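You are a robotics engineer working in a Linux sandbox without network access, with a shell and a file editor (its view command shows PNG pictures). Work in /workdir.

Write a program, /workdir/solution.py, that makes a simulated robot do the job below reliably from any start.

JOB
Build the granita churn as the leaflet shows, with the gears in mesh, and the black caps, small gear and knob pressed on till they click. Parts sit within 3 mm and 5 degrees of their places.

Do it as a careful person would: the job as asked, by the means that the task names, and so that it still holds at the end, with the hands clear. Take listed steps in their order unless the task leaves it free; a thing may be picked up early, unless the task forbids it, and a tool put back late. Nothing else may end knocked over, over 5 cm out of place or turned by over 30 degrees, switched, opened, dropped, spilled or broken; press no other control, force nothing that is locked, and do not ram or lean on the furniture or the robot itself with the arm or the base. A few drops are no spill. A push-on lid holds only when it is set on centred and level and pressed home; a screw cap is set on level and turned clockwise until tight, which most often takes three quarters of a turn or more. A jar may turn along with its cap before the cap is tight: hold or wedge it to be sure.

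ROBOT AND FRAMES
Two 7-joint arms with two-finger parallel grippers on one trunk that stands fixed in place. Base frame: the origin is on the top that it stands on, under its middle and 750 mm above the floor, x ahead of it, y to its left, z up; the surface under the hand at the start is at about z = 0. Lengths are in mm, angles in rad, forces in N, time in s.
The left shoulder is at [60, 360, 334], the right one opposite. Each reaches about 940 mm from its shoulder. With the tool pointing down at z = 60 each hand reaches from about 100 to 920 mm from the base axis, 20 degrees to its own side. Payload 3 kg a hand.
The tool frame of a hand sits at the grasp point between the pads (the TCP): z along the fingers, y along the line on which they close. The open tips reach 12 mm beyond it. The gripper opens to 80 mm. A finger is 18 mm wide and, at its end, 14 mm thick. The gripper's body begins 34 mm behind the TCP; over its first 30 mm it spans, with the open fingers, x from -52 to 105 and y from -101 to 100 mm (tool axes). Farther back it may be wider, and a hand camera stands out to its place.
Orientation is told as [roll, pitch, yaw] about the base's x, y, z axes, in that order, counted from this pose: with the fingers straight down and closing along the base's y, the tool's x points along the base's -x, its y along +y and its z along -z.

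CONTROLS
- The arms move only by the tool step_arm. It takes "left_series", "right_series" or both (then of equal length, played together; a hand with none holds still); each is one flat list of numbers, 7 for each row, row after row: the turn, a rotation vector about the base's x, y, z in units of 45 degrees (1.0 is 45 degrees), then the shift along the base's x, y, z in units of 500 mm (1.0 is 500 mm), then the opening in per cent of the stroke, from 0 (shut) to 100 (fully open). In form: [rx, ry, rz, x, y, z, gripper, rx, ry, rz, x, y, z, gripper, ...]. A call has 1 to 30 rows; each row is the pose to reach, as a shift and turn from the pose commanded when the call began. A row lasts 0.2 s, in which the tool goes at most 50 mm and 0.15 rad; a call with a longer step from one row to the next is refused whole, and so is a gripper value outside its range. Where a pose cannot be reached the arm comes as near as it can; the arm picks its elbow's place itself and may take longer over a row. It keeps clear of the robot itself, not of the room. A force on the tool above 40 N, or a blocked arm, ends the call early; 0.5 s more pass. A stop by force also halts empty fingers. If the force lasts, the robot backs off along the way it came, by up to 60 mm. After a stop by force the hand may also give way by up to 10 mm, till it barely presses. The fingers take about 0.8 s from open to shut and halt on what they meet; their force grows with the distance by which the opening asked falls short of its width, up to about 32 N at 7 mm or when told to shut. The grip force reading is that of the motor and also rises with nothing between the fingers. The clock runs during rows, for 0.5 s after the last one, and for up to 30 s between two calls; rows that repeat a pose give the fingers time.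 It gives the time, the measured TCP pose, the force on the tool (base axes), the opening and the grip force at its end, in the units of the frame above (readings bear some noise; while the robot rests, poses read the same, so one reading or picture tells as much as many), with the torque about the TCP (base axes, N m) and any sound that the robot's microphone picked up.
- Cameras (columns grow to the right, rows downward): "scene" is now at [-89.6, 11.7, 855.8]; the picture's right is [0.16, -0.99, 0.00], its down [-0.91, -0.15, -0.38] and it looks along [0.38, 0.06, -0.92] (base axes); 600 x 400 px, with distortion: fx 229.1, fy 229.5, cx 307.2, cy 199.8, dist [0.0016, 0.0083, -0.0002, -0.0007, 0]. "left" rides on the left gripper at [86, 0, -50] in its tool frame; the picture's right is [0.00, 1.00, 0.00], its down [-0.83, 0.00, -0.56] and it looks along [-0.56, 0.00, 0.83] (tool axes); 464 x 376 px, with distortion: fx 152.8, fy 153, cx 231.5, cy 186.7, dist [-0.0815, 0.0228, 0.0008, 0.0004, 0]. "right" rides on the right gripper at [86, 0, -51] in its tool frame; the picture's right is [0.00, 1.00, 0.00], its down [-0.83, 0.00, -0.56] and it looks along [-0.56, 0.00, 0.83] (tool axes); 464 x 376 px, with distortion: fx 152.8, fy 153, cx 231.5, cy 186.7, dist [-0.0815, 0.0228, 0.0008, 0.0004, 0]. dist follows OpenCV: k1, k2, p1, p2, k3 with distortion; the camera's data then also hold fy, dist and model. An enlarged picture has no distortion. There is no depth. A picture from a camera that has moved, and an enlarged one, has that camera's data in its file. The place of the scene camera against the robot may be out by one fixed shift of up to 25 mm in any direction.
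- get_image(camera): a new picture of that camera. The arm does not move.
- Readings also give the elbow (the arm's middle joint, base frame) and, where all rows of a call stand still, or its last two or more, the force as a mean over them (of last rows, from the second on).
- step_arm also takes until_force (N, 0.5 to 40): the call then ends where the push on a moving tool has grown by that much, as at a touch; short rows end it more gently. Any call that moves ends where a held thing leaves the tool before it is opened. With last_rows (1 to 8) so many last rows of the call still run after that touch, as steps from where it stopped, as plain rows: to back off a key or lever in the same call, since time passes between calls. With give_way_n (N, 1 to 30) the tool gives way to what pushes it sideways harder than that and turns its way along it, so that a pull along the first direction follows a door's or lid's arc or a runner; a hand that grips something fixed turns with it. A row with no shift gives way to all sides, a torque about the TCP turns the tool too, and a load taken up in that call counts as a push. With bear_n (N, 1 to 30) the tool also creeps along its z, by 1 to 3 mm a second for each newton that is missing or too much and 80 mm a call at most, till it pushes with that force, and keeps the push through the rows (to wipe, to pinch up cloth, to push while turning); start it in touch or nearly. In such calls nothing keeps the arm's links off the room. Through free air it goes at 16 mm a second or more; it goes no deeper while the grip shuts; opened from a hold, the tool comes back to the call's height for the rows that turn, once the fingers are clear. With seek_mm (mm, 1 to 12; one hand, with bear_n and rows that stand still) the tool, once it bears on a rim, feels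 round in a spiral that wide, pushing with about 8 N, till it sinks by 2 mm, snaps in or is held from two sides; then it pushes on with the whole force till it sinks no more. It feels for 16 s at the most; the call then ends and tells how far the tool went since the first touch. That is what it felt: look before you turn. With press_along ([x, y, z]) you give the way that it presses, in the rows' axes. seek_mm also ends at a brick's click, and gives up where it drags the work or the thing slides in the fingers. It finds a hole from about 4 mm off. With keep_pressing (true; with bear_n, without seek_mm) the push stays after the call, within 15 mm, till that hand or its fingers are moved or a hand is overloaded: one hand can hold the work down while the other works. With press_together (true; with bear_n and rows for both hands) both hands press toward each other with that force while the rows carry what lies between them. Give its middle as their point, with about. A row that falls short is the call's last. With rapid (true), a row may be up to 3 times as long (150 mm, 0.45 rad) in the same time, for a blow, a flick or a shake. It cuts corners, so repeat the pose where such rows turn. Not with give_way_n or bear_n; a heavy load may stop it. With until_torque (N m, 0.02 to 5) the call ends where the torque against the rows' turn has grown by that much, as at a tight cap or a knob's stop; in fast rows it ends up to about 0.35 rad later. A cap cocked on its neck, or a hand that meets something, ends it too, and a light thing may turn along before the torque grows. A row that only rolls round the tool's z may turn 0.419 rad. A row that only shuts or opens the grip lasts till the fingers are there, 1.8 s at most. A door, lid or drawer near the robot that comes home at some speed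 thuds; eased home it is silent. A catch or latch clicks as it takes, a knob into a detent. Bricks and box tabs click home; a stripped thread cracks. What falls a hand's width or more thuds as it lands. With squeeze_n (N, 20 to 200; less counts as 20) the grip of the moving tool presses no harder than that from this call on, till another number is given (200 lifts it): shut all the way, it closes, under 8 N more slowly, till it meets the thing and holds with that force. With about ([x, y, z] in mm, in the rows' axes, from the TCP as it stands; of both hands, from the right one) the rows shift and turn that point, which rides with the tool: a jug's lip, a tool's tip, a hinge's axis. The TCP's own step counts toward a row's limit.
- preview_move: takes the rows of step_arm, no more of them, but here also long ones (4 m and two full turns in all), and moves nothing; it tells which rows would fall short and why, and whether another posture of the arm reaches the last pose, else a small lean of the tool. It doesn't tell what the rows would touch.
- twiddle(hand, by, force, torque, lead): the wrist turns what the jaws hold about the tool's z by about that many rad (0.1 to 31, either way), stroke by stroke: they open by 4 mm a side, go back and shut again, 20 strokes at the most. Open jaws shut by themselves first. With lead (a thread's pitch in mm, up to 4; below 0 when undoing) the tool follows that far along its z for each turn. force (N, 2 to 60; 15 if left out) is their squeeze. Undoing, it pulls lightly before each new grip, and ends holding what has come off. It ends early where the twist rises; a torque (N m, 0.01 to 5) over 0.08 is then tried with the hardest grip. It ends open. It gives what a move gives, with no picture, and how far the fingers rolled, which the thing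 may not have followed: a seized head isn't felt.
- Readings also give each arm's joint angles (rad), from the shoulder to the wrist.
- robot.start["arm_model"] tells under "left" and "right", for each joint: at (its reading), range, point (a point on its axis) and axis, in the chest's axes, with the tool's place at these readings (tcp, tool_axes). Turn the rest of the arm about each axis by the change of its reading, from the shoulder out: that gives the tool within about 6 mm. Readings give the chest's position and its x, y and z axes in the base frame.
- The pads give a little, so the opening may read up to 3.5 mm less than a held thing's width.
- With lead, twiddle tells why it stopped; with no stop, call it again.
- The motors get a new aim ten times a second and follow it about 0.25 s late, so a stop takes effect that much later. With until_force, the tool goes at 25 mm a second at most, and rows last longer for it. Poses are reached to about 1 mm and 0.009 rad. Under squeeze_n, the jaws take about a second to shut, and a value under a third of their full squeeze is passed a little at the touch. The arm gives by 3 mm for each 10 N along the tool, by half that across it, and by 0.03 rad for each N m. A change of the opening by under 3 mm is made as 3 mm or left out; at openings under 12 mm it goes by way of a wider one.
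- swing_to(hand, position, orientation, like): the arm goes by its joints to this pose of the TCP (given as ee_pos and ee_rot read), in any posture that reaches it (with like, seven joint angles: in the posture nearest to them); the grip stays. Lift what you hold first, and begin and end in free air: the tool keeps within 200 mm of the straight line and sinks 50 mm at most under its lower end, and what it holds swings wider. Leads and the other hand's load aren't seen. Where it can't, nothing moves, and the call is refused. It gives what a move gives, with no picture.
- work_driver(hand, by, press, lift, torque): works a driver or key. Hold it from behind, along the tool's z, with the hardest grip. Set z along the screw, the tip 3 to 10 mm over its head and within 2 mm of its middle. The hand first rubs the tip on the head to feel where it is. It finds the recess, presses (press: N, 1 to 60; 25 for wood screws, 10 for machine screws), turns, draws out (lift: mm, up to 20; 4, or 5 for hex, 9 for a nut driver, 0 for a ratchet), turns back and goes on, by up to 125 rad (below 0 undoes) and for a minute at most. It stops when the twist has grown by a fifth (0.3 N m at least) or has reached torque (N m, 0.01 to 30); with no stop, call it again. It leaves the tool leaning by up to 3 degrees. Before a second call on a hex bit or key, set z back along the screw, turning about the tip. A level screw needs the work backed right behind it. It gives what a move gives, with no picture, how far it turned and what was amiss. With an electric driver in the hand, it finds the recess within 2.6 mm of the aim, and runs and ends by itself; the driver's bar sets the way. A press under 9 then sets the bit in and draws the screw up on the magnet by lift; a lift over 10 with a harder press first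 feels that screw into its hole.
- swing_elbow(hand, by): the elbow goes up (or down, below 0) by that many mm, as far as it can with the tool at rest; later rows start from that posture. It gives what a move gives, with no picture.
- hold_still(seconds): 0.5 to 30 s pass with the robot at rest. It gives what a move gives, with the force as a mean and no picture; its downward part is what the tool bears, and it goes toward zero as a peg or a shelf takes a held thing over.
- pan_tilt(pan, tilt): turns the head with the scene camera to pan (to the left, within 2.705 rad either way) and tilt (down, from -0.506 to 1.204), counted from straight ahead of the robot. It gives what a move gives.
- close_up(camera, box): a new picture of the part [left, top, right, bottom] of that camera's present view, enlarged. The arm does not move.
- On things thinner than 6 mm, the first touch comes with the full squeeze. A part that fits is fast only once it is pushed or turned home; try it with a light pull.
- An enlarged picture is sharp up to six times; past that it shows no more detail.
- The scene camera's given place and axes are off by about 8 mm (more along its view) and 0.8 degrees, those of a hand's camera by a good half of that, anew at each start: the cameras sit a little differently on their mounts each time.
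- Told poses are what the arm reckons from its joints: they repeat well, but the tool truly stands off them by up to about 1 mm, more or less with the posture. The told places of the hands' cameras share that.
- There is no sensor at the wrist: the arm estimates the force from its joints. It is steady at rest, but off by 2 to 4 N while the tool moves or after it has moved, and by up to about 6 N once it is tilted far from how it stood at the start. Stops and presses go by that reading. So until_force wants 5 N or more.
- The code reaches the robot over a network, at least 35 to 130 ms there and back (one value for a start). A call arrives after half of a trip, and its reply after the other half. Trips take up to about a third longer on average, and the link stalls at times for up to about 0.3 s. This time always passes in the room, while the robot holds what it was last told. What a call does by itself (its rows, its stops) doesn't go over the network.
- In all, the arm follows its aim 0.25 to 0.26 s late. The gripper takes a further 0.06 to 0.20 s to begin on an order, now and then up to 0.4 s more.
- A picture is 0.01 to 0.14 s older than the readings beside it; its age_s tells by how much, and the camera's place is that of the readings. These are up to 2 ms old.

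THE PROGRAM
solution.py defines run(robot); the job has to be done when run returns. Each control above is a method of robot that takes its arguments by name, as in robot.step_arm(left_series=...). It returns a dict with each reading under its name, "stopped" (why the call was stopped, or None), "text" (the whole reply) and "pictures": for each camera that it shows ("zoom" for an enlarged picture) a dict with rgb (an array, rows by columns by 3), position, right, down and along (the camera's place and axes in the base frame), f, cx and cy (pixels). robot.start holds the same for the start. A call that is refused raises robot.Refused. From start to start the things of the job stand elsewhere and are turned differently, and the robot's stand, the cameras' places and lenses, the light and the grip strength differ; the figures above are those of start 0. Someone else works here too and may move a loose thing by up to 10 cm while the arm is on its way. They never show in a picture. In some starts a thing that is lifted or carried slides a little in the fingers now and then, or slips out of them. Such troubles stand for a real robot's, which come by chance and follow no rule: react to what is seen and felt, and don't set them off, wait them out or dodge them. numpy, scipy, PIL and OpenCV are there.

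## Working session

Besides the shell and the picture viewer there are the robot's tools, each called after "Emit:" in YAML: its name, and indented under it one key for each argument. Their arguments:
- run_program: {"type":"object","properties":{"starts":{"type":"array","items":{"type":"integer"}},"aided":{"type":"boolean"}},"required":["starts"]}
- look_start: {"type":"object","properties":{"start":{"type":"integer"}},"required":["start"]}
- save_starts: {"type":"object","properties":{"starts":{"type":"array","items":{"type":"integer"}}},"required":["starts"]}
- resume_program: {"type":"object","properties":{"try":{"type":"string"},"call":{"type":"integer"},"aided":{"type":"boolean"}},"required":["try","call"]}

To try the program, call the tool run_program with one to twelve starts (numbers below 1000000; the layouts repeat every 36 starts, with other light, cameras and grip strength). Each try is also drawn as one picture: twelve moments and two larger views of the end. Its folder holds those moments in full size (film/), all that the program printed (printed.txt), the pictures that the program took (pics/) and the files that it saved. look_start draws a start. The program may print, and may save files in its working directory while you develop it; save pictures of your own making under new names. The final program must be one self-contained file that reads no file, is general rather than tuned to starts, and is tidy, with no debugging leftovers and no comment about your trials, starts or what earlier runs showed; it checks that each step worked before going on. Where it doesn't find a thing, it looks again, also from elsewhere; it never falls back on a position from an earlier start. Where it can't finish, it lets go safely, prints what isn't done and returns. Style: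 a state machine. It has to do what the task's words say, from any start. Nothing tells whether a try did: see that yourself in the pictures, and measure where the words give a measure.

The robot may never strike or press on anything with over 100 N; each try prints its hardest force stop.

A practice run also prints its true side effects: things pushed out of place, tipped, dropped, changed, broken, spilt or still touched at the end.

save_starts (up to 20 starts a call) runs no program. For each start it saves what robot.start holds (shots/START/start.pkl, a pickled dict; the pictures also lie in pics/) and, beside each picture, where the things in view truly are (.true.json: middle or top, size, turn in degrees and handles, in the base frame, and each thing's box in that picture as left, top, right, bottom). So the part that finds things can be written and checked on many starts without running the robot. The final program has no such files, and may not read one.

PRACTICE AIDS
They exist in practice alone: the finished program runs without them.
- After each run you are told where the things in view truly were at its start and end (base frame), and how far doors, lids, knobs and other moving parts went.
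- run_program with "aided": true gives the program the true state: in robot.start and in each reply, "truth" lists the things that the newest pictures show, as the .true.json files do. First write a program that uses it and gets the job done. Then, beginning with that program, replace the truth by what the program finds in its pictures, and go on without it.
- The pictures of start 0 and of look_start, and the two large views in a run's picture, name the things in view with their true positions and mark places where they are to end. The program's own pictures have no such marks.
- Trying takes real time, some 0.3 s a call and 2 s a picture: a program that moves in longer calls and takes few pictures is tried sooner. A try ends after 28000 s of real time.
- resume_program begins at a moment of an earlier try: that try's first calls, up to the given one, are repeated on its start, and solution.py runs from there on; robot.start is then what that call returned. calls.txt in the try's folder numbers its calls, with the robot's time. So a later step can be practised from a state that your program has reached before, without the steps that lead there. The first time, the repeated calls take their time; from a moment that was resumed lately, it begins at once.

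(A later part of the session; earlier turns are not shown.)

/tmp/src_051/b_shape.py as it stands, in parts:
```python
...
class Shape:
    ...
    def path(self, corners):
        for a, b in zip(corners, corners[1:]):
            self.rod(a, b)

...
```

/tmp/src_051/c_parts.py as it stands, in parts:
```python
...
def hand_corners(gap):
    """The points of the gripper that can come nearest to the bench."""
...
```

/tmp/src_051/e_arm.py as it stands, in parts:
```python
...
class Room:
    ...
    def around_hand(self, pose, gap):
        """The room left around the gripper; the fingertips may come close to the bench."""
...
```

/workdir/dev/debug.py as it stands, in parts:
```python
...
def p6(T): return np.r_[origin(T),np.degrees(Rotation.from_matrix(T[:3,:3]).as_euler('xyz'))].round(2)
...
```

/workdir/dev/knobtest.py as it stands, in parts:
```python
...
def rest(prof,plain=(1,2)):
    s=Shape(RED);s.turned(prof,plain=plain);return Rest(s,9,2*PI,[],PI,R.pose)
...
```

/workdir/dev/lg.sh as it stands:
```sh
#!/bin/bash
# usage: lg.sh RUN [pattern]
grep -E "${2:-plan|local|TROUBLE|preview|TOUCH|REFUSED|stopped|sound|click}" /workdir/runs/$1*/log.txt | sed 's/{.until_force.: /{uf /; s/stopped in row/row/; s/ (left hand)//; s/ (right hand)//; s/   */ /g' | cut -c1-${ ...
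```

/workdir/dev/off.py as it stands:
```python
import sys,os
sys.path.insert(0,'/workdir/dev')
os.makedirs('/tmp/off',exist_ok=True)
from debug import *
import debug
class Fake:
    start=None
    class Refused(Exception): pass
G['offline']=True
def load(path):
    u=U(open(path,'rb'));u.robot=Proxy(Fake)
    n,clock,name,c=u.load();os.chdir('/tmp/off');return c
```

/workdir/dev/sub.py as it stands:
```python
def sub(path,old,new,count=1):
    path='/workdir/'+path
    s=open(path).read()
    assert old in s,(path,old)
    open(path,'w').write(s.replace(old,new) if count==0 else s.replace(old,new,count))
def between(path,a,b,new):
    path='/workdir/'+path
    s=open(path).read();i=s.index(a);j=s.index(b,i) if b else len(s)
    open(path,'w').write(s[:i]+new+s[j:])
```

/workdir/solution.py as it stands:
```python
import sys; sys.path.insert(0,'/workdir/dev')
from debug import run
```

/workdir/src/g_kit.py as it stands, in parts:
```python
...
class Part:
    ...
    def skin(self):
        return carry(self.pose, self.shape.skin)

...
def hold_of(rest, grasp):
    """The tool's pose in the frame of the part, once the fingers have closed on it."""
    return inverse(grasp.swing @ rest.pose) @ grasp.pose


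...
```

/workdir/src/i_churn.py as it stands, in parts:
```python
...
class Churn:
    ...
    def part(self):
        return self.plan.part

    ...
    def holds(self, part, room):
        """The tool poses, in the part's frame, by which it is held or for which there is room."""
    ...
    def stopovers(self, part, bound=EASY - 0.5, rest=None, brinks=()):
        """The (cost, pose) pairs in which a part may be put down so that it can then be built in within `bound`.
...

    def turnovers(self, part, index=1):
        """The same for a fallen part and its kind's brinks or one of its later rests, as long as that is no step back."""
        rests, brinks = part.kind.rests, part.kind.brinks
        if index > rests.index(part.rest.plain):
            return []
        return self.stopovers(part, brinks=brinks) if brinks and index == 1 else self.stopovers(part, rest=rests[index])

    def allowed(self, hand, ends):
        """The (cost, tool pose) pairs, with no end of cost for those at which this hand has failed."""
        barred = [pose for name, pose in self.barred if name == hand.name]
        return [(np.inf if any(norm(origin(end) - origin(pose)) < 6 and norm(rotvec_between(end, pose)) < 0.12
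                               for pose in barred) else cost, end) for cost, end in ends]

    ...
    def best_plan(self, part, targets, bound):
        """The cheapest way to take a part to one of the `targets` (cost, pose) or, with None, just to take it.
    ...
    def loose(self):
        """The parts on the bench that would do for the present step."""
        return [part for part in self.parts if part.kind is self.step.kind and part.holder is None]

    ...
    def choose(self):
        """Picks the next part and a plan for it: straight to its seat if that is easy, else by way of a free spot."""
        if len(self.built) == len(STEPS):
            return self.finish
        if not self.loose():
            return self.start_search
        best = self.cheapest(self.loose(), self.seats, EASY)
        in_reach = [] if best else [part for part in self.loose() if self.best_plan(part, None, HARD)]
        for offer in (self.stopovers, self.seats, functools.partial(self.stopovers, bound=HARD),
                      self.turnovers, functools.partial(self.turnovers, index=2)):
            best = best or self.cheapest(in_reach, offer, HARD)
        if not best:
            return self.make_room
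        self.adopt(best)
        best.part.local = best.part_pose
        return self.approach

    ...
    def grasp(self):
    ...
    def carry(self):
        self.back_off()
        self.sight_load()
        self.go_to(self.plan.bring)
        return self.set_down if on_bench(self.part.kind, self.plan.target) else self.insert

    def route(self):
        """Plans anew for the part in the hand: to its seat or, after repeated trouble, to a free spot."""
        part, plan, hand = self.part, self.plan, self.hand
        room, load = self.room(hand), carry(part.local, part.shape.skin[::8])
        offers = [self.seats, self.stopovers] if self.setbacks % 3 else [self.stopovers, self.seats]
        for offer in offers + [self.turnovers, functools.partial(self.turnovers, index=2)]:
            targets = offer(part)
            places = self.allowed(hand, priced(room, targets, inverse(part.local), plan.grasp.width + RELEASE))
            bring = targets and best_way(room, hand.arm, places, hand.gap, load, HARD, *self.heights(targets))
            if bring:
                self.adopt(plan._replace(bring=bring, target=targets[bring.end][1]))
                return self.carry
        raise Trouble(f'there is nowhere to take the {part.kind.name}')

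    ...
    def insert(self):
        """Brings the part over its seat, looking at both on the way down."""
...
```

```bash
cd /workdir && cat src/e_arm.py src/f_hand.py
```

```text
# ---------------------------------------------------------------- the arms' geometry

UPPER_ARM, FOREARM, WRIST = np.array([82.5, 0, 316]), np.array([-82.5, 0, 384]), np.array([-88.0, 0, 207])
MAST_BALLS = np.array([(21 - 0.2 * z, 0, z, 22) for z in range(120, 800, 30)] + [(-110, 0, 850, 80)], float)
# Balls (x, y, z, radius) around each link of the right arm, in that link's frame.
LINK_BALLS = [np.array(balls, float) for balls in (
    [(0, 0, 110, 62), (0, 0, 190, 62), (30, 0, 265, 62), (82.5, 50, 316, 62), (82.5, -50, 316, 62)],
    [(-70, 0, 60, 62), (-82.5, 0, 130, 60), (-82.5, 0, 195, 58)],
    [(0, 55, -130, 45), (0, 75, -65, 42), (0, 60, 0, 60)],
    [(0, 0, 0, 56), (-88, 0, -35, 50), (-88, 0, 20, 50), (-88, 0, 75, 48)],
    [(0, y, -68, 40) for y in (-70, -25, 25, 70)] + [(90, 0, -68, 26), (-40, 0, -65, 28),
                                                     (0, 45, -12, 26), (0, -45, -12, 26), (0, 0, -10, 24)])]
UPPER_BALLS, HAND_BALLS = len(LINK_BALLS[0]), len(LINK_BALLS[-1])


def about_z(angles):
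    cos, sin, zero = np.cos(angles), np.sin(angles), np.zeros_like(angles)
    return np.stack([cos, -sin, zero, sin, cos, zero, zero, zero, zero + 1], -1).reshape(zero.shape + (3, 3))


def about_y(angles):
    cos, sin, zero = np.cos(angles), np.sin(angles), np.zeros_like(angles)
    return np.stack([cos, zero, sin, zero, zero + 1, zero, -sin, zero, cos], -1).reshape(zero.shape + (3, 3))


def ball_gaps(balls, others):
    """The least gap between each set of `balls` and the `others`."""
    apart = norm(balls[..., None, :3] - others[:, :3]) - balls[..., None, 3] - others[:, 3]
    return apart.min((-2, -1))


class Arm:
    """Kinematics of one arm; the left one is the mirror image of the right."""

    def __init__(self, model, chest):
        self.side = np.sign(model['axis'][0][2])
        self.signs = np.where(np.arange(7) % 2, 1.0, self.side)
        self.shoulder = np.add(model['point'][0], chest)
        self.limits = np.array(model['range'])
        x, y, top = self.shoulder
        self.column = np.array([(x, y, z, 66) for z in np.arange(40, top - 30, 50)]
                               + [(x, y, top, 90), (x - 80, y, 45, 85)])

    def links(self, joints):
        """The (origin, axes) of the upper arm, elbow, forearm, wrist and tool."""
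        q = np.moveaxis(np.asarray(joints, float) * self.signs, -1, 0)
        upper = about_z(q[0]) @ about_y(q[1]) @ about_z(q[2])
        lower = upper @ about_y(q[3])
        fore = lower @ about_z(q[4])
        hand = fore @ about_y(q[5])
        elbow = self.shoulder + upper @ UPPER_ARM
        wrist = elbow + lower @ FOREARM
        return [(self.shoulder + 0 * elbow, upper), (elbow, lower), (wrist, fore), (wrist, hand),
                (wrist + hand @ WRIST, hand @ about_z(q[6]))]

    def tool(self, joints):
        pose = np.eye(4)
        pose[:3, 3], pose[:3, :3] = self.links(joints)[-1]
        return pose

    def balls(self, joints, load=np.zeros((0, 4))):
        """Balls around the moving links, and around the `load` (tool frame), for each posture."""
        sets = []
        mirrored = [balls * (1, self.side, 1, 1) for balls in LINK_BALLS]
        for (place, axes), balls in zip(self.links(joints), mirrored[:-1] + [np.vstack([load, mirrored[-1]])]):
            centres = place[..., None, :] + balls[:, :3] @ np.swapaxes(axes, -1, -2)
            sets.append(np.concatenate([centres, np.broadcast_to(balls[:, 3:], centres.shape[:-1] + (1,))], -1))
        return np.concatenate(sets, -2)

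    def postures(self, pose, count=200):
        """The ways to reach a pose with the elbow more or less up, out of `count` angles of the last joint."""
        last = np.linspace(*self.limits[6], count + 2)[1:-1] * self.side
        hand = pose[:3, :3] @ about_z(-last)
        wrist = origin(pose) - self.shoulder - hand @ WRIST
        in_hand = np.einsum('nji,nj->ni', hand, wrist)
        a, b = norm(UPPER_ARM), norm(FOREARM)
        branches = []
        with np.errstate(invalid='ignore'):
            bend = (np.arccos(((wrist ** 2).sum(1) - a * a - b * b) / (2 * a * b))
                    + np.arctan2(UPPER_ARM[0], UPPER_ARM[2]) - np.arctan2(FOREARM[0], FOREARM[2]))
            in_lower = about_y(-bend) @ UPPER_ARM + FOREARM
            spread = np.arccos(in_lower[:, 2] / np.hypot(in_hand[:, 0], in_hand[:, 2]))
            for flip in (1, -1):
                nod = wrap(flip * spread - np.arctan2(in_hand[:, 0], in_hand[:, 2]) - 1.3) + 1.3
                in_fore = np.einsum('nij,nj->ni', about_y(nod), in_hand)
                twist = wrap(np.arctan2(0 * bend, in_lower[:, 0]) - np.arctan2(in_fore[:, 1], in_fore[:, 0]))
                upper = hand @ about_y(-nod) @ about_z(-twist) @ about_y(-bend)
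                for lean in (1, -1):
                    branches.append(np.stack([np.arctan2(lean * upper[:, 1, 2], lean * upper[:, 0, 2]),
                                              lean * np.arccos(np.clip(upper[:, 2, 2], -1, 1)),
                                              np.arctan2(lean * upper[:, 2, 1], -lean * upper[:, 2, 0]),
                                              bend, twist, nod, last], 1))
            joints = np.vstack(branches) * self.signs
            return joints[(self.slack(joints) > 0.03).all(1) & (np.abs(joints[:, 2]) < 1.4)]

    def slack(self, joints):
        """How far each joint is from its stops; a stretched elbow counts as at a stop."""
        low = np.where(np.arange(7) == 3, 0.62, self.limits[:, 0])
        return np.minimum(joints - low, self.limits[:, 1] - joints)


class Trunk:
    """The robot's fixed parts, and the fences that its own guard draws around each arm's foot and shoulder."""

    SHOULDER_FENCE = 135.0

    def __init__(self, shoulders):
        self.shape, self.shoulders, self.axes = trunk_shape(shoulders), np.array(shoulders), np.array(shoulders)[:, :2]
        fences = [(x, y, z) + (FOOT_RADIUS + 4) * circle(120) for x, y in self.axes for z in range(4, 260, 5)]
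        outside = self.shape.skin[norm(self.shape.skin[:, None, :2] - self.axes).min(1) > FOOT_RADIUS + 2]
        self.balls = np.vstack([as_balls(outside, 4.0), as_balls(np.vstack(fences), 0.0)])

    def way_out(self, points):
        """The shift that takes points on the bench out from under the arms' feet."""
        nearest = min((points[:, None, :2] - self.axes).reshape(-1, 2), key=norm)
        return np.r_[unit(nearest) * max(FOOT_RADIUS + 7 - norm(nearest), 0), 0]


class Room:
    """What an arm has to keep clear of: small balls on things, the bench, the walls and the rest of the robot."""

    def __init__(self, things, walls, trunk, robot_balls):
        self.things = np.vstack([things, trunk.balls])
        self.walls, self.trunk, self.robot_balls = np.array(walls), trunk, robot_balls
        self.tree = cKDTree(self.things[:, :3], balanced_tree=False)

    def around_hand(self, pose, gap):
        """The room left around the gripper; the fingertips may come close to the bench."""
        corners = carry(pose, hand_corners(round(gap)))
        if corners[:8, 2].min() < 0.8:
            return -1.0
        room = min(30.0, corners[8:, 2].min(), (self.walls - corners[:, :2]).min(),
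                   norm(corners[:, None] - self.trunk.shoulders).min() - Trunk.SHOULDER_FENCE)
        near = self.things[self.tree.query_ball_point(carry(pose, Z * -55), 150)]
        local = carry(inverse(pose), near[:, :3])
        close = (np.abs(local[:, 0] - 28) < 115) & (local[:, 2] < 42)
        return (hand_shape(round(gap)).distance(local[close]) - near[close, 3]).min(initial=room)

    def around_points(self, points, with_trunk=True):
        apart, index = self.tree.query(points, eps=0.08, distance_upper_bound=130)
        apart = np.where(with_trunk | (index < len(self.things) - len(self.trunk.balls)), apart, np.inf)
        return apart - self.things[np.minimum(index, len(self.things) - 1), 3]

    def around_arm(self, arm, joints, load=np.zeros((0, 4)), with_hand=True):
        """The room left around the arm in each posture."""
        balls = arm.balls(joints, load)
        tested = balls if with_hand else balls[..., :-HAND_BALLS - len(load), :]
        room = np.min([self.around_points(tested[..., :3]), tested[..., 2], (self.walls - tested[..., :2]).min(-1)], 0)
        return np.min([(room - tested[..., 3]).min(-1), ball_gaps(tested, self.robot_balls),
                       ball_gaps(balls[..., UPPER_BALLS + 1:, :], arm.column) + 8], 0)

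    def around_trunk(self, points):
        return self.trunk.shape.distance(points).min()

    def best_posture(self, arm, poses, bound=np.inf):
        """The cost of the best way through `poses`, and its posture at the first; None if none is within `bound`."""
        chain = []
        for pose in reversed(poses):
            options = arm.postures(pose)
            if not len(options):
                return None
            chain.insert(0, options[norm(chain[0][:, None] - options).argmin(1)] if chain else options)
        joints = np.stack(chain, 1)
        joints = joints[np.abs(np.diff(joints, axis=1)).max((1, 2), initial=0) < 0.9]
        cost = (joints ** 2 @ (0.04, 0, 0.5, 0, 0.15, 0, 0)).max(1)
        cost += 6 * np.maximum(0.25 - arm.slack(joints), 0).sum(2).max(1)
        order = cost.argsort()[:min(40, (cost < bound).sum())]
        if not len(order):
            return None
        room = self.around_arm(arm, joints[order], with_hand=False).min(1)
        cost = np.where(room > 12, cost[order] + np.maximum(60 - room, 0) / 25, np.inf)
        return (cost.min(), joints[order[cost.argmin()], 0]) if cost.min() < bound else None

    def waypoints(self, arm, start, goal, load):
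        """Clear postures scattered around the straight way between two, with the hand hardly more tilted."""
        dice, count = np.random.default_rng(0), 1500
        shares = np.clip(dice.uniform(-0.3, 1.3, (count, 1)), 0, 1)
        scatter = dice.normal(size=(count, 7)) * dice.uniform(0.08, 0.6, (count, 1))
        scatter[:, 5] = 0.3 * scatter[:, 5] - scatter[:, 1] - scatter[:, 3]
        joints = np.vstack([start, goal, start + shares * (goal - start) + scatter * (1, 0.8, 0.6, 0.8, 0.4, 1, 1)])
        tilts = np.arccos(-arm.links(joints)[-1][1][:, 2, 2].clip(-1, 1))
        joints = joints[2:][(tilts[2:] < tilts[:2].max() + 0.45) & (arm.slack(joints[2:]) > 0.08).all(1)]
        return joints[self.around_arm(arm, joints, load) > 35][:130]

    def routes(self, arm, start, goal, load):
        """Yields clear ways between two postures as lists of postures, the shorter ones first."""
        ends = self.around_arm(arm, np.array([start, goal]), load)

        @functools.cache
        def clear(a, b):
            joints = np.linspace(nodes[a], nodes[b], 2 + int(np.abs(nodes[b] - nodes[a]).max() / 0.04))
            needed = np.min([np.full(len(joints), 25.0)] + [room - 4 + 25 * np.abs(joints - end)[:, :6].max(1)
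                                                            for end, room in zip((start, goal), ends)], 0)
            return (self.around_arm(arm, joints, load) > needed).all()

        nodes = np.array([start, goal])
        if clear(0, 1):
            yield [goal]
        nodes = np.vstack([nodes, self.waypoints(arm, start, goal, load)])
        lengths = norm((nodes[:, None] - nodes) * (1, 1, 0.7, 0.8, 0.5, 0.5, 0.3)) + 0.3
        lengths[0, 1] = np.inf
        for _ in range(900):
            before, way = dijkstra(lengths, indices=0, return_predecessors=True)[1], [1]
            while way[0] > 0:
                way.insert(0, before[way[0]])
            if way[0] < 0:
                return
            legs = list(zip(way, way[1:]))
            blocked = next((leg for leg in legs[:1] + legs[:0:-1] if not clear(*sorted(leg))), None)
            if blocked is None:
                yield list(nodes[way[1:]])
            lengths[blocked or legs[0]] = np.inf

# ---------------------------------------------------------------- driving the hands

FINEST_PIXEL = 0.17  # mm; the shapes are no truer than that


class Trouble(Exception):
    """A step did not go as planned; the state machine decides what to do about it."""


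class NoWay(Trouble):
    """An arm found no clear way to where it should go."""


class FellShort(Trouble):
    """An arm could not go all the way."""


class Bumped(Trouble):
    """A hand has met something on its way."""


class Lost(Trouble):
    """A part is not where it should be."""


class StandMoved(Trouble):
    """The stand is not where it was."""


class Hand:
    """One arm with its gripper and camera."""

    STROKE = 80.0

    def __init__(self, robot, name):
        self.robot, self.name, self.reading = robot, name, robot.start
        self.arm = Arm(robot.start['arm_model'][name], robot.start['chest position'])
        self.lens = robot.start['pictures'][name]
        self.mounts = [inverse(self.pose) @ camera_pose(self.lens)]
        self.correction, self.aimed = np.eye(4), False
        self.opening = self.STROKE
        self.load, self.held_gap = np.zeros((0, 4)), 0.0
        self.clicks, self.wood = 0, None

    @property
    def pose(self):
        pose = shift(*self.reading[self.name + '_ee_pos'])
        pose[:3, :3] = Rotation.from_euler('xyz', self.reading[self.name + '_ee_rot']).as_matrix()
        return pose @ POINTING_DOWN

    @property
    def joints(self):
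        return np.array(self.reading[self.name + '_joint angles'])

    @property
    def gap(self):
        return self.reading[self.name + '_finger_gap']

    @property
    def force(self):
        return np.array(self.reading[self.name + '_force'])

    @property
    def clearance(self):
        """How far the gripper is above the bench."""
        return carry(self.pose, hand_corners(round(self.gap)))[:, 2].min()

    @property
    def mount(self):
        """Where the camera is told to sit on the tool, averaged over the readings."""
        mount = shift(*np.median([origin(pose) for pose in self.mounts], 0))
        mount[:3, :3] = Rotation.from_matrix([pose[:3, :3] for pose in self.mounts]).mean().as_matrix()
        return mount

    def take_on(self, points):
        """From now on the hand carries a thing with these points (tool frame)."""
        self.load, self.held_gap = as_balls(thinned(points, 20), 12.0), self.gap

    def unload(self):
        self.load, self.held_gap = np.zeros((0, 4)), 0.0

    def note(self, reading):
        self.reading = reading
        self.clicks += any(word in str(reading.get('heard')) for word in ('snap', 'click'))
        if self.gap < max(self.held_gap - 5, self.held_gap / 2):
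            self.unload()
            raise Lost(f'the {self.name} hand has lost its load')
        return reading

    def series(self, steps):
        return {self.name + '_series': [float(value) for step in steps for value in (
            *np.divide(step[3:], PI / 4), *np.divide(step[:3], 500), 100 * self.opening / self.STROKE)]}

    def steps_to(self, poses):
        return [np.r_[origin(pose) - origin(self.pose), rotvec_between(self.pose, pose)] for pose in poses]

    def can_follow(self, poses):
        """Whether the robot itself finds the way through these poses in reach."""
        return 'every row is in reach' in self.robot.preview_move(**self.series(self.steps_to(poses)))['text']

    def rows(self, steps, **options):
        """Plays steps (shift, turn) from the commanded pose; tells whether all of them were played."""
        reading = self.note(self.robot.step_arm(**self.series(steps), **options))
        if any('out of reach' in key for key in reading):
            raise FellShort(f'the {self.name} arm fell short of its pose')
        return not reading['stopped']

    def slide(self, way, turning=(0, 0, 0), pace=30.0, **options):
        """Moves the tool by `way` in a straight line, `pace` mm to a row; tells whether nothing stopped it."""
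        count = max(1, int(np.ceil(max(norm(way) / pace, norm(turning) / 0.11))))
        step = np.r_[way, turning] / count
        return all(self.rows(np.outer(np.arange(1, min(30, count - done) + 1), step), **options)
                   for done in range(0, count, 30))

    def move(self, pose, **options):
        if not self.slide(origin(pose) - origin(self.pose), rotvec_between(self.pose, pose), **options):
            raise Bumped(f'the {self.name} hand was stopped on its way')

    def align(self, pose, points):
        """Moves to a pose and takes up what the arm lags, till `points` (tool frame) are over their places."""
        for _ in range(4):
            self.move(pose)
            if norm((carry(pose, points) - carry(self.pose, points))[:, :2]).max() < 0.6:
                break

    def grip(self, opening, **options):
        self.opening = float(np.clip(opening, 0, self.STROKE))
        self.rows(np.zeros((1, 6)), **options)

    def wait(self, seconds=0.5):
        self.note(self.robot.hold_still(seconds=seconds))

    def travel(self, goal, room):
        """Goes by the joints to a posture, on a way that is clear of the room."""
        for _ in range(3):
            start = self.joints
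            for way in itertools.islice(room.routes(self.arm, start, goal, self.load), 4):
                postures = [joints for begin, end in zip([start] + way, way) for joints in np.linspace(
                    begin, end, 2 + int(np.abs(end - begin)[:6].max()))[1:]]
                if all(self.swing(joints) or self.glide(joints) for joints in postures):
                    return
                if np.abs(self.joints - start).max() > 0.05:
                    break
            else:
                break
        raise NoWay(f'the {self.name} arm found no clear way')

    def swing(self, joints):
        """Has the robot swing the arm to a posture; tells whether it would."""
        pose = self.arm.tool(joints)
        angles = Rotation.from_matrix((pose @ POINTING_DOWN)[:3, :3]).as_euler('xyz')
        try:
            reading = self.robot.swing_to(hand=self.name, position=origin(pose).tolist(), orientation=angles.tolist(),
                                          like=joints.tolist())
        except self.robot.Refused:
            return False
        if self.note(reading)['stopped']:
            raise Bumped(f'the {self.name} arm was stopped on its way: {reading["stopped"]}')
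        return True

    def glide(self, joints):
        """The same by rows, which the robot plays closer to its trunk than it will swing."""
        count = 1 + int(np.abs(joints - self.joints).sum() / 0.05)
        poses = [self.arm.tool(each) for each in np.linspace(self.joints, joints, count + 1)[1:]]
        for done in range(0, count, 30):
            if not self.can_follow(poses[done:done + 30]):
                return False
            if not self.rows(self.steps_to(poses[done:done + 30])):
                raise Bumped(f'the {self.name} arm was stopped on its way')
        return True

    def view(self, picture):
        told = camera_pose(picture)
        self.mounts = self.mounts[-40:] + [inverse(self.pose) @ told]
        tool = told @ inverse(self.mount)
        view = View(picture, told @ self.correction, [(hand_shape(round(self.gap)), tool)], self.wood)
        view.hand, view.told, view.tool = self, told, tool
        return view

    def look_wide(self):
        return self.view(self.robot.get_image(camera=self.name)['pictures'][self.name])

    def look(self, box):
        box = [int(round(value)) for value in box]
        return self.view(self.robot.close_up(camera=self.name, box=box)['pictures']['zoom'])

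    def look_at(self, points, margin):
        """An enlarged picture that takes in the points and `margin` mm around them."""
        lens = self.lens
        local = carry(inverse(self.pose @ self.mount @ self.correction), np.atleast_2d(points))
        depth = np.maximum(local[:, 2:], 30)
        flat = np.clip(local[:, :2] / depth, -1.6, 1.6)
        square = (flat ** 2).sum(1, keepdims=True)
        bulge = 1 + lens['dist'][0] * square + lens['dist'][1] * square ** 2
        pixels = (lens['cx'], lens['cy']) + lens['f'] * flat * bulge
        extra = lens['f'] * margin / depth * np.sqrt(1 + square)
        size = np.array(lens['rgb'].shape[1::-1])
        low, high = (pixels - extra).min(0), (pixels + extra).max(0)
        half = size / 2 * np.clip(((high - low) / size).max(), max(1 / 6, FINEST_PIXEL * lens['f'] / depth.mean()), 1)
        middle = np.clip((low + high) / 2, half, size - half)
        return self.look(np.r_[middle - half, middle + half])
```

```bash
cd /workdir; cat dev/planfall.py; ls runs/050_start247/ck | tail -20; ls runs/051_start220/ck | tail -22; cat dev/build.sh; cat dev/resume.txt dev/mode.txt
```

```text
from plan import *
seed=int(sys.argv[1]);dice=np.random.default_rng(seed)
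for d in sys.argv[2:]:
    done=set()
    def fell(c,out):
        k=c.step.kind
        if len(k.rests)<2 or len(c.built) in done or len(c.loose())!=1: return
        done.add(len(c.built));p=c.loose()[0];at=origin(p.pose);i=dice.integers(1,len(k.rests));room=c.room(c.hands[0],without=p)
        for _ in range(300):
            a=dice.uniform(0,2*PI);p.lay(k.rests[i],standing(*(at[:2]+dice.uniform(30,100)*np.array([np.cos(a),np.sin(a)])),0,a+dice.normal()*.5))
            if room.around_points(p.skin,False).min()>1 and room.around_trunk(p.skin)>0.5: break
        out.append(f'\n   FELL {k.name} r{i} {p6(p.spot)[[0,1,5]].round().astype(int)}')
    c,out,t=whole(f'/workdir/dev/lay/{d}.pkl',fell=fell)
    if len(c.built)<13:
        c.failed=None
        with open(f'/workdir/dev/hard/f{seed}_{d}.pkl','wb') as o: P(o).dump((0,0,'choose',c))
    print(d,f'{t:.0f}s',' | '.join(out).replace('chiller p','p'),flush=True)
0285_check.pkl
0292_choose.pkl
0304_carry.pkl
0310_insert.pkl
0317_lower.pkl
0324_check.pkl
0331_choose.pkl
0351_choose.pkl
0364_carry.pkl
0367_carry.pkl
0367_recover.pkl
0391_choose.pkl
0402_carry.pkl
0406_recover.pkl
0407_seek.pkl
0422_choose.pkl
0435_recover.pkl
0439_seek.pkl
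0453_choose.pkl
0453_recover.pkl
0328_choose.pkl
0339_carry.pkl
0345_insert.pkl
0352_lower.pkl
0358_check.pkl
0365_choose.pkl
0379_carry.pkl
0385_insert.pkl
0394_lower.pkl
0401_check.pkl
0408_choose.pkl
0422_carry.pkl
0425_carry.pkl
0425_recover.pkl
0426_carry.pkl
0426_recover.pkl
0438_choose.pkl
0449_carry.pkl
0451_recover.pkl
0452_seek.pkl
0466_choose.pkl
0466_recover.pkl
#!/bin/bash
cd /workdir && cat src/*.py > solution.py && python3 -c "import ast;ast.parse(open('solution.py').read())" && wc -l solution.py
/workdir/runs/018_start0/ck/0441_choose.pkl
full
```

```bash
cd /workdir && cat dev/sub.py && cat > /tmp/e3.py <<'EOF'
import sys; sys.path.insert(0,'/workdir/dev')
from sub import *
between('src/i_churn.py','    def turnovers(self','    def allowed(self','''    def turnovers(self, part):
        """The same for a fallen part, halfway to standing again: on its side or, if it has any, in its brinks."""
        if part.rest.plain is part.kind.rests[0]:
            return []
        return self.stopovers(part, rest=None if part.kind.brinks else part.kind.rests[1], brinks=part.kind.brinks)

    def removals(self, part):
        """The same for a fallen part as it lies."""
        return [] if part.rest.plain is part.kind.rests[0] else self.stopovers(part, rest=part.rest.plain)

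''')
sub('src/i_churn.py','''        for offer in (self.stopovers, self.seats, functools.partial(self.stopovers, bound=HARD),
                      self.turnovers, functools.partial(self.turnovers, index=2)):''','''        for offer in (self.stopovers, self.seats, functools.partial(self.stopovers, bound=HARD), self.turnovers,
                      self.removals):''')
sub('src/i_churn.py','[self.turnovers, functools.partial(self.turnovers, index=2)]','[self.turnovers, self.removals]')
EOF
python3 /tmp/e3.py; grep -n "turnovers" -A1 src/i_churn.py | head -30; dev/lg.sh 050_start247 "STATE|plan|TROUBLE|identify|NEW|anyhow|cand" 200 | tail -42
```

```text
def sub(path,old,new,count=1):
    path='/workdir/'+path
    s=open(path).read()
    assert old in s,(path,old)
    open(path,'w').write(s.replace(old,new) if count==0 else s.replace(old,new,count))
def between(path,a,b,new):
    path='/workdir/'+path
    s=open(path).read();i=s.index(a);j=s.index(b,i) if b else len(s)
    open(path,'w').write(s[:i]+new+s[j:])
352:    def turnovers(self, part):
353-        """The same for a fallen part, halfway to standing again: on its side or, if it has any, in its brinks."""
--
523:        for offer in (self.stopovers, self.seats, functools.partial(self.stopovers, bound=HARD), self.turnovers,
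524-                      self.removals):
--
644:        for offer in offers + [self.turnovers, self.removals]:
645-            targets = offer(part)
 638.5 STATE inspect 7 bridge calls 414
 659.1 anyhow 0.73 0 PROPPED [ 428.57 -219.46 12.01 50.78 0.12 -150.05]
 659.1 identify bridge 3 0.73 (0, 'PROPPED', array([ 428.57, -219.46, 12.01, 50.78, 0.12, -150.05])) mine [ 426.9 -216.5 15.1] true [430.0, -223.0, 10.0] yaw 30.0 tilt 127 z [-10.0, 30.0]
 659.1 STATE choose 7 bridge calls 422
 659.1 plan bridge left cost 7.46 grasp 8 6.1 fetch 6.24 [ 387. -221. 29. -13. -26. -45.] bring 0.92 [ 357. -199. 26. 0. 23. 105.] cpu 3.2
 659.1 STATE approach 7 bridge calls 422
 676.0 STATE grasp 7 bridge calls 428
 687.2 TROUBLE the fingers did not close on the bridge as they should
 687.2 STATE recover 7 bridge calls 435
 691.7 STATE resume 7 bridge calls 439
 691.7 STATE start_search 7 bridge calls 439
 691.7 STATE seek 7 bridge calls 439
 702.6 cand bridge [(0.52, 0, [427, -219, -150]), (0.39, 0, [395, -237, 30]), (0.38, 0, [462, -199, -150]), (0.27, 0, [498, -178, 30]), (0.25, 0, [356, -260, 30])]
 702.6 anyhow 0.63 0 PROPPED [ 427.83 -219.72 10.07 -50.22 -0.98 30.1 ]
 702.6 STATE inspect 7 bridge calls 447
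 715.8 anyhow 0.7 0 PROPPED [ 426.41 -213.51 15.84 130.79 0.13 30.04]
 715.8 identify bridge 3 0.7 (0, 'PROPPED', array([ 426.41, -213.51, 15.84, 130.79, 0.13, 30.04])) mine [ 428.1 -216.3 12.3] true [430.0, -223.0, 10.0] yaw 30.0 tilt 127 z [-10.0, 30.0]
 715.8 STATE choose 7 bridge calls 453
 715.8 STATE make_room 7 bridge calls 453
 715.8 STATE trim_margins 7 bridge calls 453
 715.8 TROUBLE there is no clear way to take the bridge
 715.8 STATE recover 7 bridge calls 453
 715.8 STATE choose 7 bridge calls 453
 715.8 STATE make_room 7 bridge calls 453
 715.8 STATE trim_margins 7 bridge calls 453
 715.8 TROUBLE there is no clear way to take the bridge
 715.8 STATE recover 7 bridge calls 453
 715.8 STATE choose 7 bridge calls 453
 715.8 STATE make_room 7 bridge calls 453
 715.8 STATE trim_margins 7 bridge calls 453
 715.8 TROUBLE there is no clear way to take the bridge
 715.8 STATE recover 7 bridge calls 453
 715.8 STATE choose 7 bridge calls 453
 715.8 STATE make_room 7 bridge calls 453
 715.8 STATE trim_margins 7 bridge calls 453
 715.8 TROUBLE there is no clear way to take the bridge
 715.8 STATE recover 7 bridge calls 453
 715.8 STATE choose 7 bridge calls 453
 715.8 STATE make_room 7 bridge calls 453
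 715.8 STATE trim_margins 7 bridge calls 453
 715.8 TROUBLE there is no clear way to take the bridge
 715.8 STATE give_up 7 bridge calls 453
```

```bash
cd /workdir && echo /workdir/runs/050_start247/ck/0407_seek.pkl > dev/resume.txt; cat > /tmp/t1.py <<'EOF'
import sys; sys.path.insert(0,'/workdir/dev')
from off import *
c=load('/workdir/runs/050_start247/ck/0407_seek.pkl')
print(c.plan.grasp._fields, c.plan.grasp[2:], c.clues, len(c.built))
for i,r in enumerate(BRIDGE.rests): print(i,p6(r.pose),len(r.grasps),r.shape.skin[:,2].min().round(2),r.shape.skin[:,2].max().round(1))
for b in BRIDGE.brinks: print(p6(b), carry(b,BRIDGE.shape.skin)[:,2].min())
EOF
python3 /tmp/t1.py
```

```text
('pose', 'width', 'cost', 'swing', 'entry') (0.5, 0.0, 0.0) [array([ 411.47, -201.08,    0.  ]), array([ 320., -220.,    0.])] 7
0 [0. 0. 0. 0. 0. 0.] 222 0.0 25.3
1 [ 0.    4.5  15.05 90.    0.    0.  ] 98 0.0 30.1
2 [  0.     7.77  17.34 126.33   0.     0.  ] 196 0.0 29.5
3 [  0.    -4.5   15.05 -90.     0.     0.  ] 98 0.0 30.1
4 [   0.     -7.77   17.34 -126.33    0.      0.  ] 196 0.0 29.5
[ 0.    1.01 13.55 64.22  0.    0.  ] -1.7763568394002505e-15
[  0.    -1.01  13.55 -64.22   0.     0.  ] -1.7763568394002505e-15
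```

Emit:
resume_program:
  try: "runs/050_start247"
  call: 407
  aided: true

```text
start 247: the program ran to its end; ended at 764 s after 64 calls; force stops 0; side effects: none; picture: runs/052_start247/film.png
truly, at the start (base frame, mm): churn stand middle [388.0, -403.0, 82.0], turned -88.0 degrees; chiller pack middle [453.0, -39.0, 47.0], turned 83.0 degrees; chiller pack middle [209.0, -56.0, 47.0], turned 20.0 degrees; chiller pack middle [454.0, -122.0, 47.0], turned 24.0 degrees; chiller pack middle [360.0, -32.0, 47.0], turned -167.0 degrees; freezing can middle [418.0, -231.0, 53.0], turned 73.0 degrees; churn paddle middle [271.0, -764.0, 75.0], turned -15.0 degrees; can lid middle [176.0, -184.0, 14.0], turned -90.0 degrees; gear bridge middle [232.0, -387.0, 13.0], turned -78.0 degrees; large gear middle [350.0, -597.0, 13.0], turned 68.0 degrees; locking cap middle [153.0, -421.0, 9.0], turned -150.0 degrees; locking cap middle [460.0, -675.0, 9.0], turned 73.0 degrees; small gear middle [172.0, -640.0, 11.0], turned 104.0 degrees; crank knob middle [392.0, -678.0, 9.0], turned 110.0 degrees; press spindle middle [425.0, 35.0, 31.0], turned -90.0 degrees; handwheel middle [515.0, 60.0, 9.0], turned -90.0 degrees
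truly, at the end (base frame, mm): churn stand middle [423.0, -401.0, 82.0], turned -89.0 degrees; chiller pack middle [423.0, -345.0, 59.0], turned -179.0 degrees; chiller pack middle [424.0, -457.0, 59.0], turned 0.0 degrees; chiller pack middle [367.0, -402.0, 59.0], turned -89.0 degrees; chiller pack middle [478.0, -401.0, 59.0], turned -89.0 degrees; freezing can middle [424.0, -401.0, 65.0], turned -16.0 degrees; churn paddle middle [425.0, -402.0, 91.0], turned 0.0 degrees; can lid middle [424.0, -402.0, 124.0], turned 0.0 degrees; gear bridge middle [371.0, -152.0, 13.0], turned 27.0 degrees; large gear middle [350.0, -597.0, 13.0], turned 68.0 degrees; locking cap middle [153.0, -421.0, 9.0], turned -150.0 degrees; locking cap middle [460.0, -675.0, 9.0], turned 73.0 degrees; small gear middle [172.0, -640.0, 11.0], turned 104.0 degrees; crank knob middle [392.0, -678.0, 9.0], turned 110.0 degrees
resumed 629.3 612.5
trim_margins: there is no clear way to take the bridge
trim_margins: there is no clear way to take the bridge
trim_margins: there is no clear way to take the bridge
trim_margins: there is no clear way to take the bridge
Not done: bridge, cap, cap, small gear, large gear, knob
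real 105 cpu 59 MB 209
```

```bash
cd /workdir && dev/lg.sh 052_start247 "STATE|plan|TROUBLE|identify|NEW|anyhow|cand|settle|fit|HELD|step" 220 | head -90
```

```text
 629.3 STATE seek 7 bridge calls 407
 614.2 step_ r (1, [0.0, 0.0, 0.0], 80) -> [416.5, -199.4, 214.9] F [1.9, -1.1, 1.9] gap 79.6 
 615.4 NEW churn stand [423.0, -401.0, 82.0] -89.0 0 was []
 615.4 NEW chiller pack [423.0, -345.0, 59.0] -179.0 0 was []
 615.4 NEW chiller pack [424.0, -457.0, 59.0] 0.0 0 was [[423, -345, 59]]
 615.4 NEW chiller pack [367.0, -402.0, 59.0] -89.0 0 was [[423, -345, 59], [424, -457, 59]]
 615.4 NEW chiller pack [478.0, -401.0, 59.0] -89.0 0 was [[423, -345, 59], [424, -457, 59], [367, -402, 59]]
 615.4 NEW freezing can [424.0, -401.0, 65.0] -16.0 0 was []
 615.4 NEW churn paddle [425.0, -402.0, 91.0] 0.0 0 was []
 615.4 NEW can lid [424.0, -402.0, 124.0] 0.0 0 was []
 615.4 NEW gear bridge [428.0, -210.0, 10.0] 27.0 127 was []
 615.4 NEW large gear [350.0, -597.0, 13.0] 68.0 0 was []
 615.4 NEW locking cap [153.0, -421.0, 9.0] -150.0 0 was []
 615.4 NEW locking cap [460.0, -675.0, 9.0] 73.0 0 was [[153, -421, 9]]
 615.4 NEW small gear [172.0, -640.0, 11.0] 104.0 0 was []
 615.4 NEW crank knob [392.0, -678.0, 9.0] 110.0 87 was []
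 615.4 NEW leaflet [632.0, -380.0, 133.0] -90.0 0 was []
 615.4 NEW press spindle [425.0, 35.0, 31.0] -90.0 0 was []
 622.0 cand bridge [(0.93, 2, [427, -207, 27]), (0.92, 4, [427, -207, -153]), (0.65, 4, [400, -221, -153]), (0.64, 2, [462, -189, 27]), (0.63, 2, [398, -222, 27]), (0.62, 4, [464, -188, -153]), (0.53, 0, [426, -206, -153
 622.0 STATE inspect 7 bridge calls 414
 636.5 identify bridge 3 0.88 (2, '', array([ 424.42, -200.07, 17.34, 126.33, 0. , 27.02])) mine [ 426. -203.2 14.7] true [428.0, -210.0, 10.0] yaw 27.0 tilt 127 z [-10.0, 30.0]
 636.5 STATE choose 7 bridge calls 420
 636.5 STATE make_room 7 bridge calls 420
 636.5 STATE tug 7 bridge calls 420
 645.7 step_ r (1, [0.0, 0.0, 0.0], 36) -> [428.6, -207.1, 156.4] F [-2.0, 0.8, 1.9] gap 36.2 
 645.7 settle [-0.29 0.03 0.01] at [ 427.67 -207.1 27.03] 0.8
 649.2 step_ r (3, [-0.9, -0.0, -69.6], 36) {uf 16.0} -> [427.3, -207.2, 87.1] F [1.2, 0.1, 1.2] gap 36.2 
 651.1 step_ r (6, [0.4, 0.1, -35.3], 36) {uf 8.0} -> [427.6, -206.7, 51.8] F [0.4, -1.2, 3.0] gap 36.2 
 652.5 step_ r (4, [0.1, -0.4, -20.0], 36) {uf 8.0} -> [427.7, -207.2, 32.1] F [-1.1, -1.8, 0.5] gap 36.2 
 653.5 step_ r (2, [-0.0, 0.1, -5.4], 36) -> [428.1, -207.0, 26.1] F [-1.2, -1.3, 2.5] gap 36.2 
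 654.6 step_ r (1, [0.0, 0.0, 0.0], 0) -> [428.0, -207.2, 27.8] F [-1.1, -0.8, 5.9] gap 9.8 
 658.2 step_ r (15, [0.0, 42.0, 1.0], 0) {uf 34} -> [427.3, -165.7, 27.7] F [0.7, -1.5, 0.7] gap 9.8 
 659.1 step_ r (1, [0.0, 0.0, 0.0], 18) -> [427.7, -164.8, 27.9] F [-0.6, -0.9, 0.5] gap 17.9 
 660.3 step_ r (3, [0.0, -0.0, 25.0], 18) -> [427.3, -165.2, 52.0] F [-0.2, 0.4, -1.5] gap 17.9 
 661.1 step_ r (1, [0.0, 0.0, 9.8], 18) -> [427.3, -165.5, 62.0] F [-0.6, -0.2, 0.5] gap 17.9 
 662.4 step_ r (4, [0.6, 0.5, 94.8], 18) -> [428.0, -164.4, 156.5] F [-0.5, -1.5, 1.0] gap 17.9 
 662.4 STATE resume 7 bridge calls 434
 662.4 STATE choose 7 bridge calls 434
 662.4 STATE make_room 7 bridge calls 434
 662.4 STATE tug 7 bridge calls 434
 671.9 step_ r (1, [0.0, 0.0, 0.0], 27) -> [426.4, -163.4, 158.3] F [-1.2, -1.4, 0.2] gap 26.9 
 671.9 NEW gear bridge [430.0, -172.0, 15.0] 27.0 90 was [[428, -210, 10]]
 671.9 NEW spindle holder [425.0, 35.0, 15.0] -90.0 0 was []
 671.9 settle [-0.68 0.09 -0.41] at [ 432.12 -176.66 26.7 ] 0.6
 675.5 step_ r (3, [-4.1, 5.8, -71.3], 27) {uf 16.0} -> [422.4, -157.7, 86.8] F [1.8, -1.4, 2.0] gap 26.9 
 677.4 step_ r (6, [-0.1, 0.1, -34.8], 27) {uf 8.0} -> [422.3, -157.8, 51.5] F [0.7, -1.7, 1.4] gap 26.9 
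 678.8 step_ r (4, [2.6, -4.7, -18.7], 27) {uf 8.0} -> [424.7, -162.6, 33.3] F [1.0, -2.0, 1.3] gap 26.9 
 679.7 step_ r (2, [0.8, -1.2, -5.3], 27) -> [425.5, -163.4, 27.5] F [0.6, -1.6, 2.0] gap 26.9 
 680.9 step_ r (1, [0.0, 0.0, 0.0], 0) -> [425.6, -163.3, 27.6] F [0.5, -1.1, 2.2] gap 9.8 
 684.4 step_ r (15, [-21.0, 36.4, 1.0], 0) {uf 34} -> [405.3, -127.1, 28.7] F [2.0, -1.6, 0.5] gap 9.8 
 685.9 step_ r (1, [0.0, 0.0, 0.0], 18) -> [405.2, -127.1, 28.6] F [0.8, -1.8, 0.2] gap 17.9 
 687.0 step_ r (3, [-3.2, 6.1, 24.0], 18) -> [401.8, -120.9, 53.3] F [-0.1, -0.8, 0.6] gap 17.8 
 687.8 step_ r (1, [0.0, 0.0, 9.8], 18) -> [401.3, -121.4, 63.0] F [0.4, 0.9, -1.0] gap 17.8 
 689.2 step_ r (4, [3.9, -5.8, 95.1], 18) -> [404.6, -126.6, 157.9] F [0.8, 0.0, -1.2] gap 17.8 
 689.2 STATE resume 7 bridge calls 448
 689.2 STATE choose 7 bridge calls 448
 689.2 STATE make_room 7 bridge calls 448
 689.2 STATE tug 7 bridge calls 448
 699.4 step_ r (1, [0.0, 0.0, 0.0], 27) -> [404.0, -124.5, 158.6] F [0.7, -0.2, 0.8] gap 26.8 
 699.4 NEW gear bridge [413.0, -142.0, 15.0] 27.0 90 was [[428, -210, 10], [430, -172, 15]]
 699.4 settle [ -0.15 -10.39 -0.02] at [ 415.88 -148.38 26.69] 0.5
 699.4 STATE replan 7 bridge calls 452
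 699.4 STATE choose 7 bridge calls 452
 699.4 STATE make_room 7 bridge calls 452
 699.4 STATE tug 7 bridge calls 452
 705.4 step_ r (1, [0.0, 0.0, 0.0], 27) -> [406.7, -130.7, 166.6] F [0.1, -0.3, -0.7] gap 26.8 
 705.4 settle [ 0.04 1.07 -0.03] at [ 415.63 -147.78 26.67] 0.38
 709.1 step_ r (3, [-6.3, 12.9, -74.5], 27) {uf 16.0} -> [400.3, -117.1, 92.3] F [3.4, -0.8, 2.7] gap 26.8 
 711.1 step_ r (6, [0.1, -0.7, -35.2], 27) {uf 8.0} -> [400.5, -118.3, 57.4] F [1.2, 0.2, 2.2] gap 26.8 
 712.5 step_ r (4, [4.8, -9.1, -17.2], 27) {uf 8.0} -> [405.5, -127.0, 39.7] F [1.5, 1.2, 1.7] gap 26.8 
 713.4 step_ r (2, [1.0, -2.8, -3.7], 27) -> [406.8, -130.6, 36.0] F [0.2, -0.9, 2.1] gap 26.8 
 714.4 step_ r (1, [0.0, 0.0, 0.0], 0) -> [407.1, -129.8, 37.7] F [0.7, -0.2, 4.8] gap 10.7 
 718.0 step_ r (15, [-36.4, -21.0, 1.0], 0) {uf 34} -> [370.3, -151.1, 37.4] F [1.6, -2.5, -0.3] gap 9.6 
 719.4 step_ r (1, [0.0, 0.0, 0.0], 18) -> [370.3, -151.0, 37.4] F [1.4, -2.4, -0.2] gap 17.6 
 720.6 step_ r (3, [-6.1, 11.8, 21.2], 18) -> [363.8, -139.7, 58.0] F [0.7, -0.5, -0.7] gap 17.6 
 721.5 step_ r (2, [0.0, 0.0, 13.9], 18) -> [364.1, -138.9, 72.1] F [1.4, -1.4, 1.0] gap 17.6 
 722.9 step_ r (4, [6.3, -12.5, 94.8], 18) -> [370.3, -151.4, 167.0] F [0.4, 1.8, 0.5] gap 17.6 
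 722.9 STATE resume 7 bridge calls 466
 722.9 STATE choose 7 bridge calls 466
 722.9 STATE make_room 7 bridge calls 466
 722.9 STATE trim_margins 7 bridge calls 466
 722.9 TROUBLE there is no clear way to take the bridge
 722.9 STATE recover 7 bridge calls 466
 732.4 step_ r (1, [0.0, 0.0, 0.0], 18) -> [370.3, -151.9, 166.9] F [-0.2, -1.2, 0.8] gap 17.6 
 732.4 STATE resume 7 bridge calls 467
 732.4 STATE choose 7 bridge calls 467
 732.4 STATE make_room 7 bridge calls 467
 732.4 STATE trim_margins 7 bridge calls 467
 732.4 TROUBLE there is no clear way to take the bridge
 732.4 STATE recover 7 bridge calls 467
```

```bash
cd /workdir && ls runs/052_start247/ck; cat > /tmp/t1.py <<'EOF'
import sys; sys.path.insert(0,'/workdir/dev')
from off import *
c=load('/workdir/runs/052_start247/ck/0420_choose.pkl')
p=c.loose()[0]
t=time.time()
pl=c.best_plan(p,None,HARD);print(pl and (pl.cost,pl.grasp.cost),time.time()-t)
room=c.room(c.hands[0],without=p)
print(len(c.holds(p,room)))
T=c.turnovers(p);print(len(T),time.time()-t)
for co,po in T[:5]:
    print(co,p6(po))
    for g in p.rest.grasps[:12]:
        h=hold_of(p.rest,g);print('    ',round(g.cost,1),p6(po@h@POINTING_DOWN),room.around_hand(po@h,18).__round__(1), carry(po@h,hand_corners(18))[:,2].min().round(1))
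    break
EOF
python3 /tmp/t1.py
```

```text
0407_seek.pkl
0420_choose.pkl
0434_choose.pkl
0448_choose.pkl
0452_choose.pkl
0466_choose.pkl
0466_recover.pkl
0467_choose.pkl
0467_recover.pkl
0468_choose.pkl
0468_recover.pkl
0469_choose.pkl
(np.float64(2.9540343248625045), 2.536) 0.11434721946716309
12
0 0.5178964138031006
```

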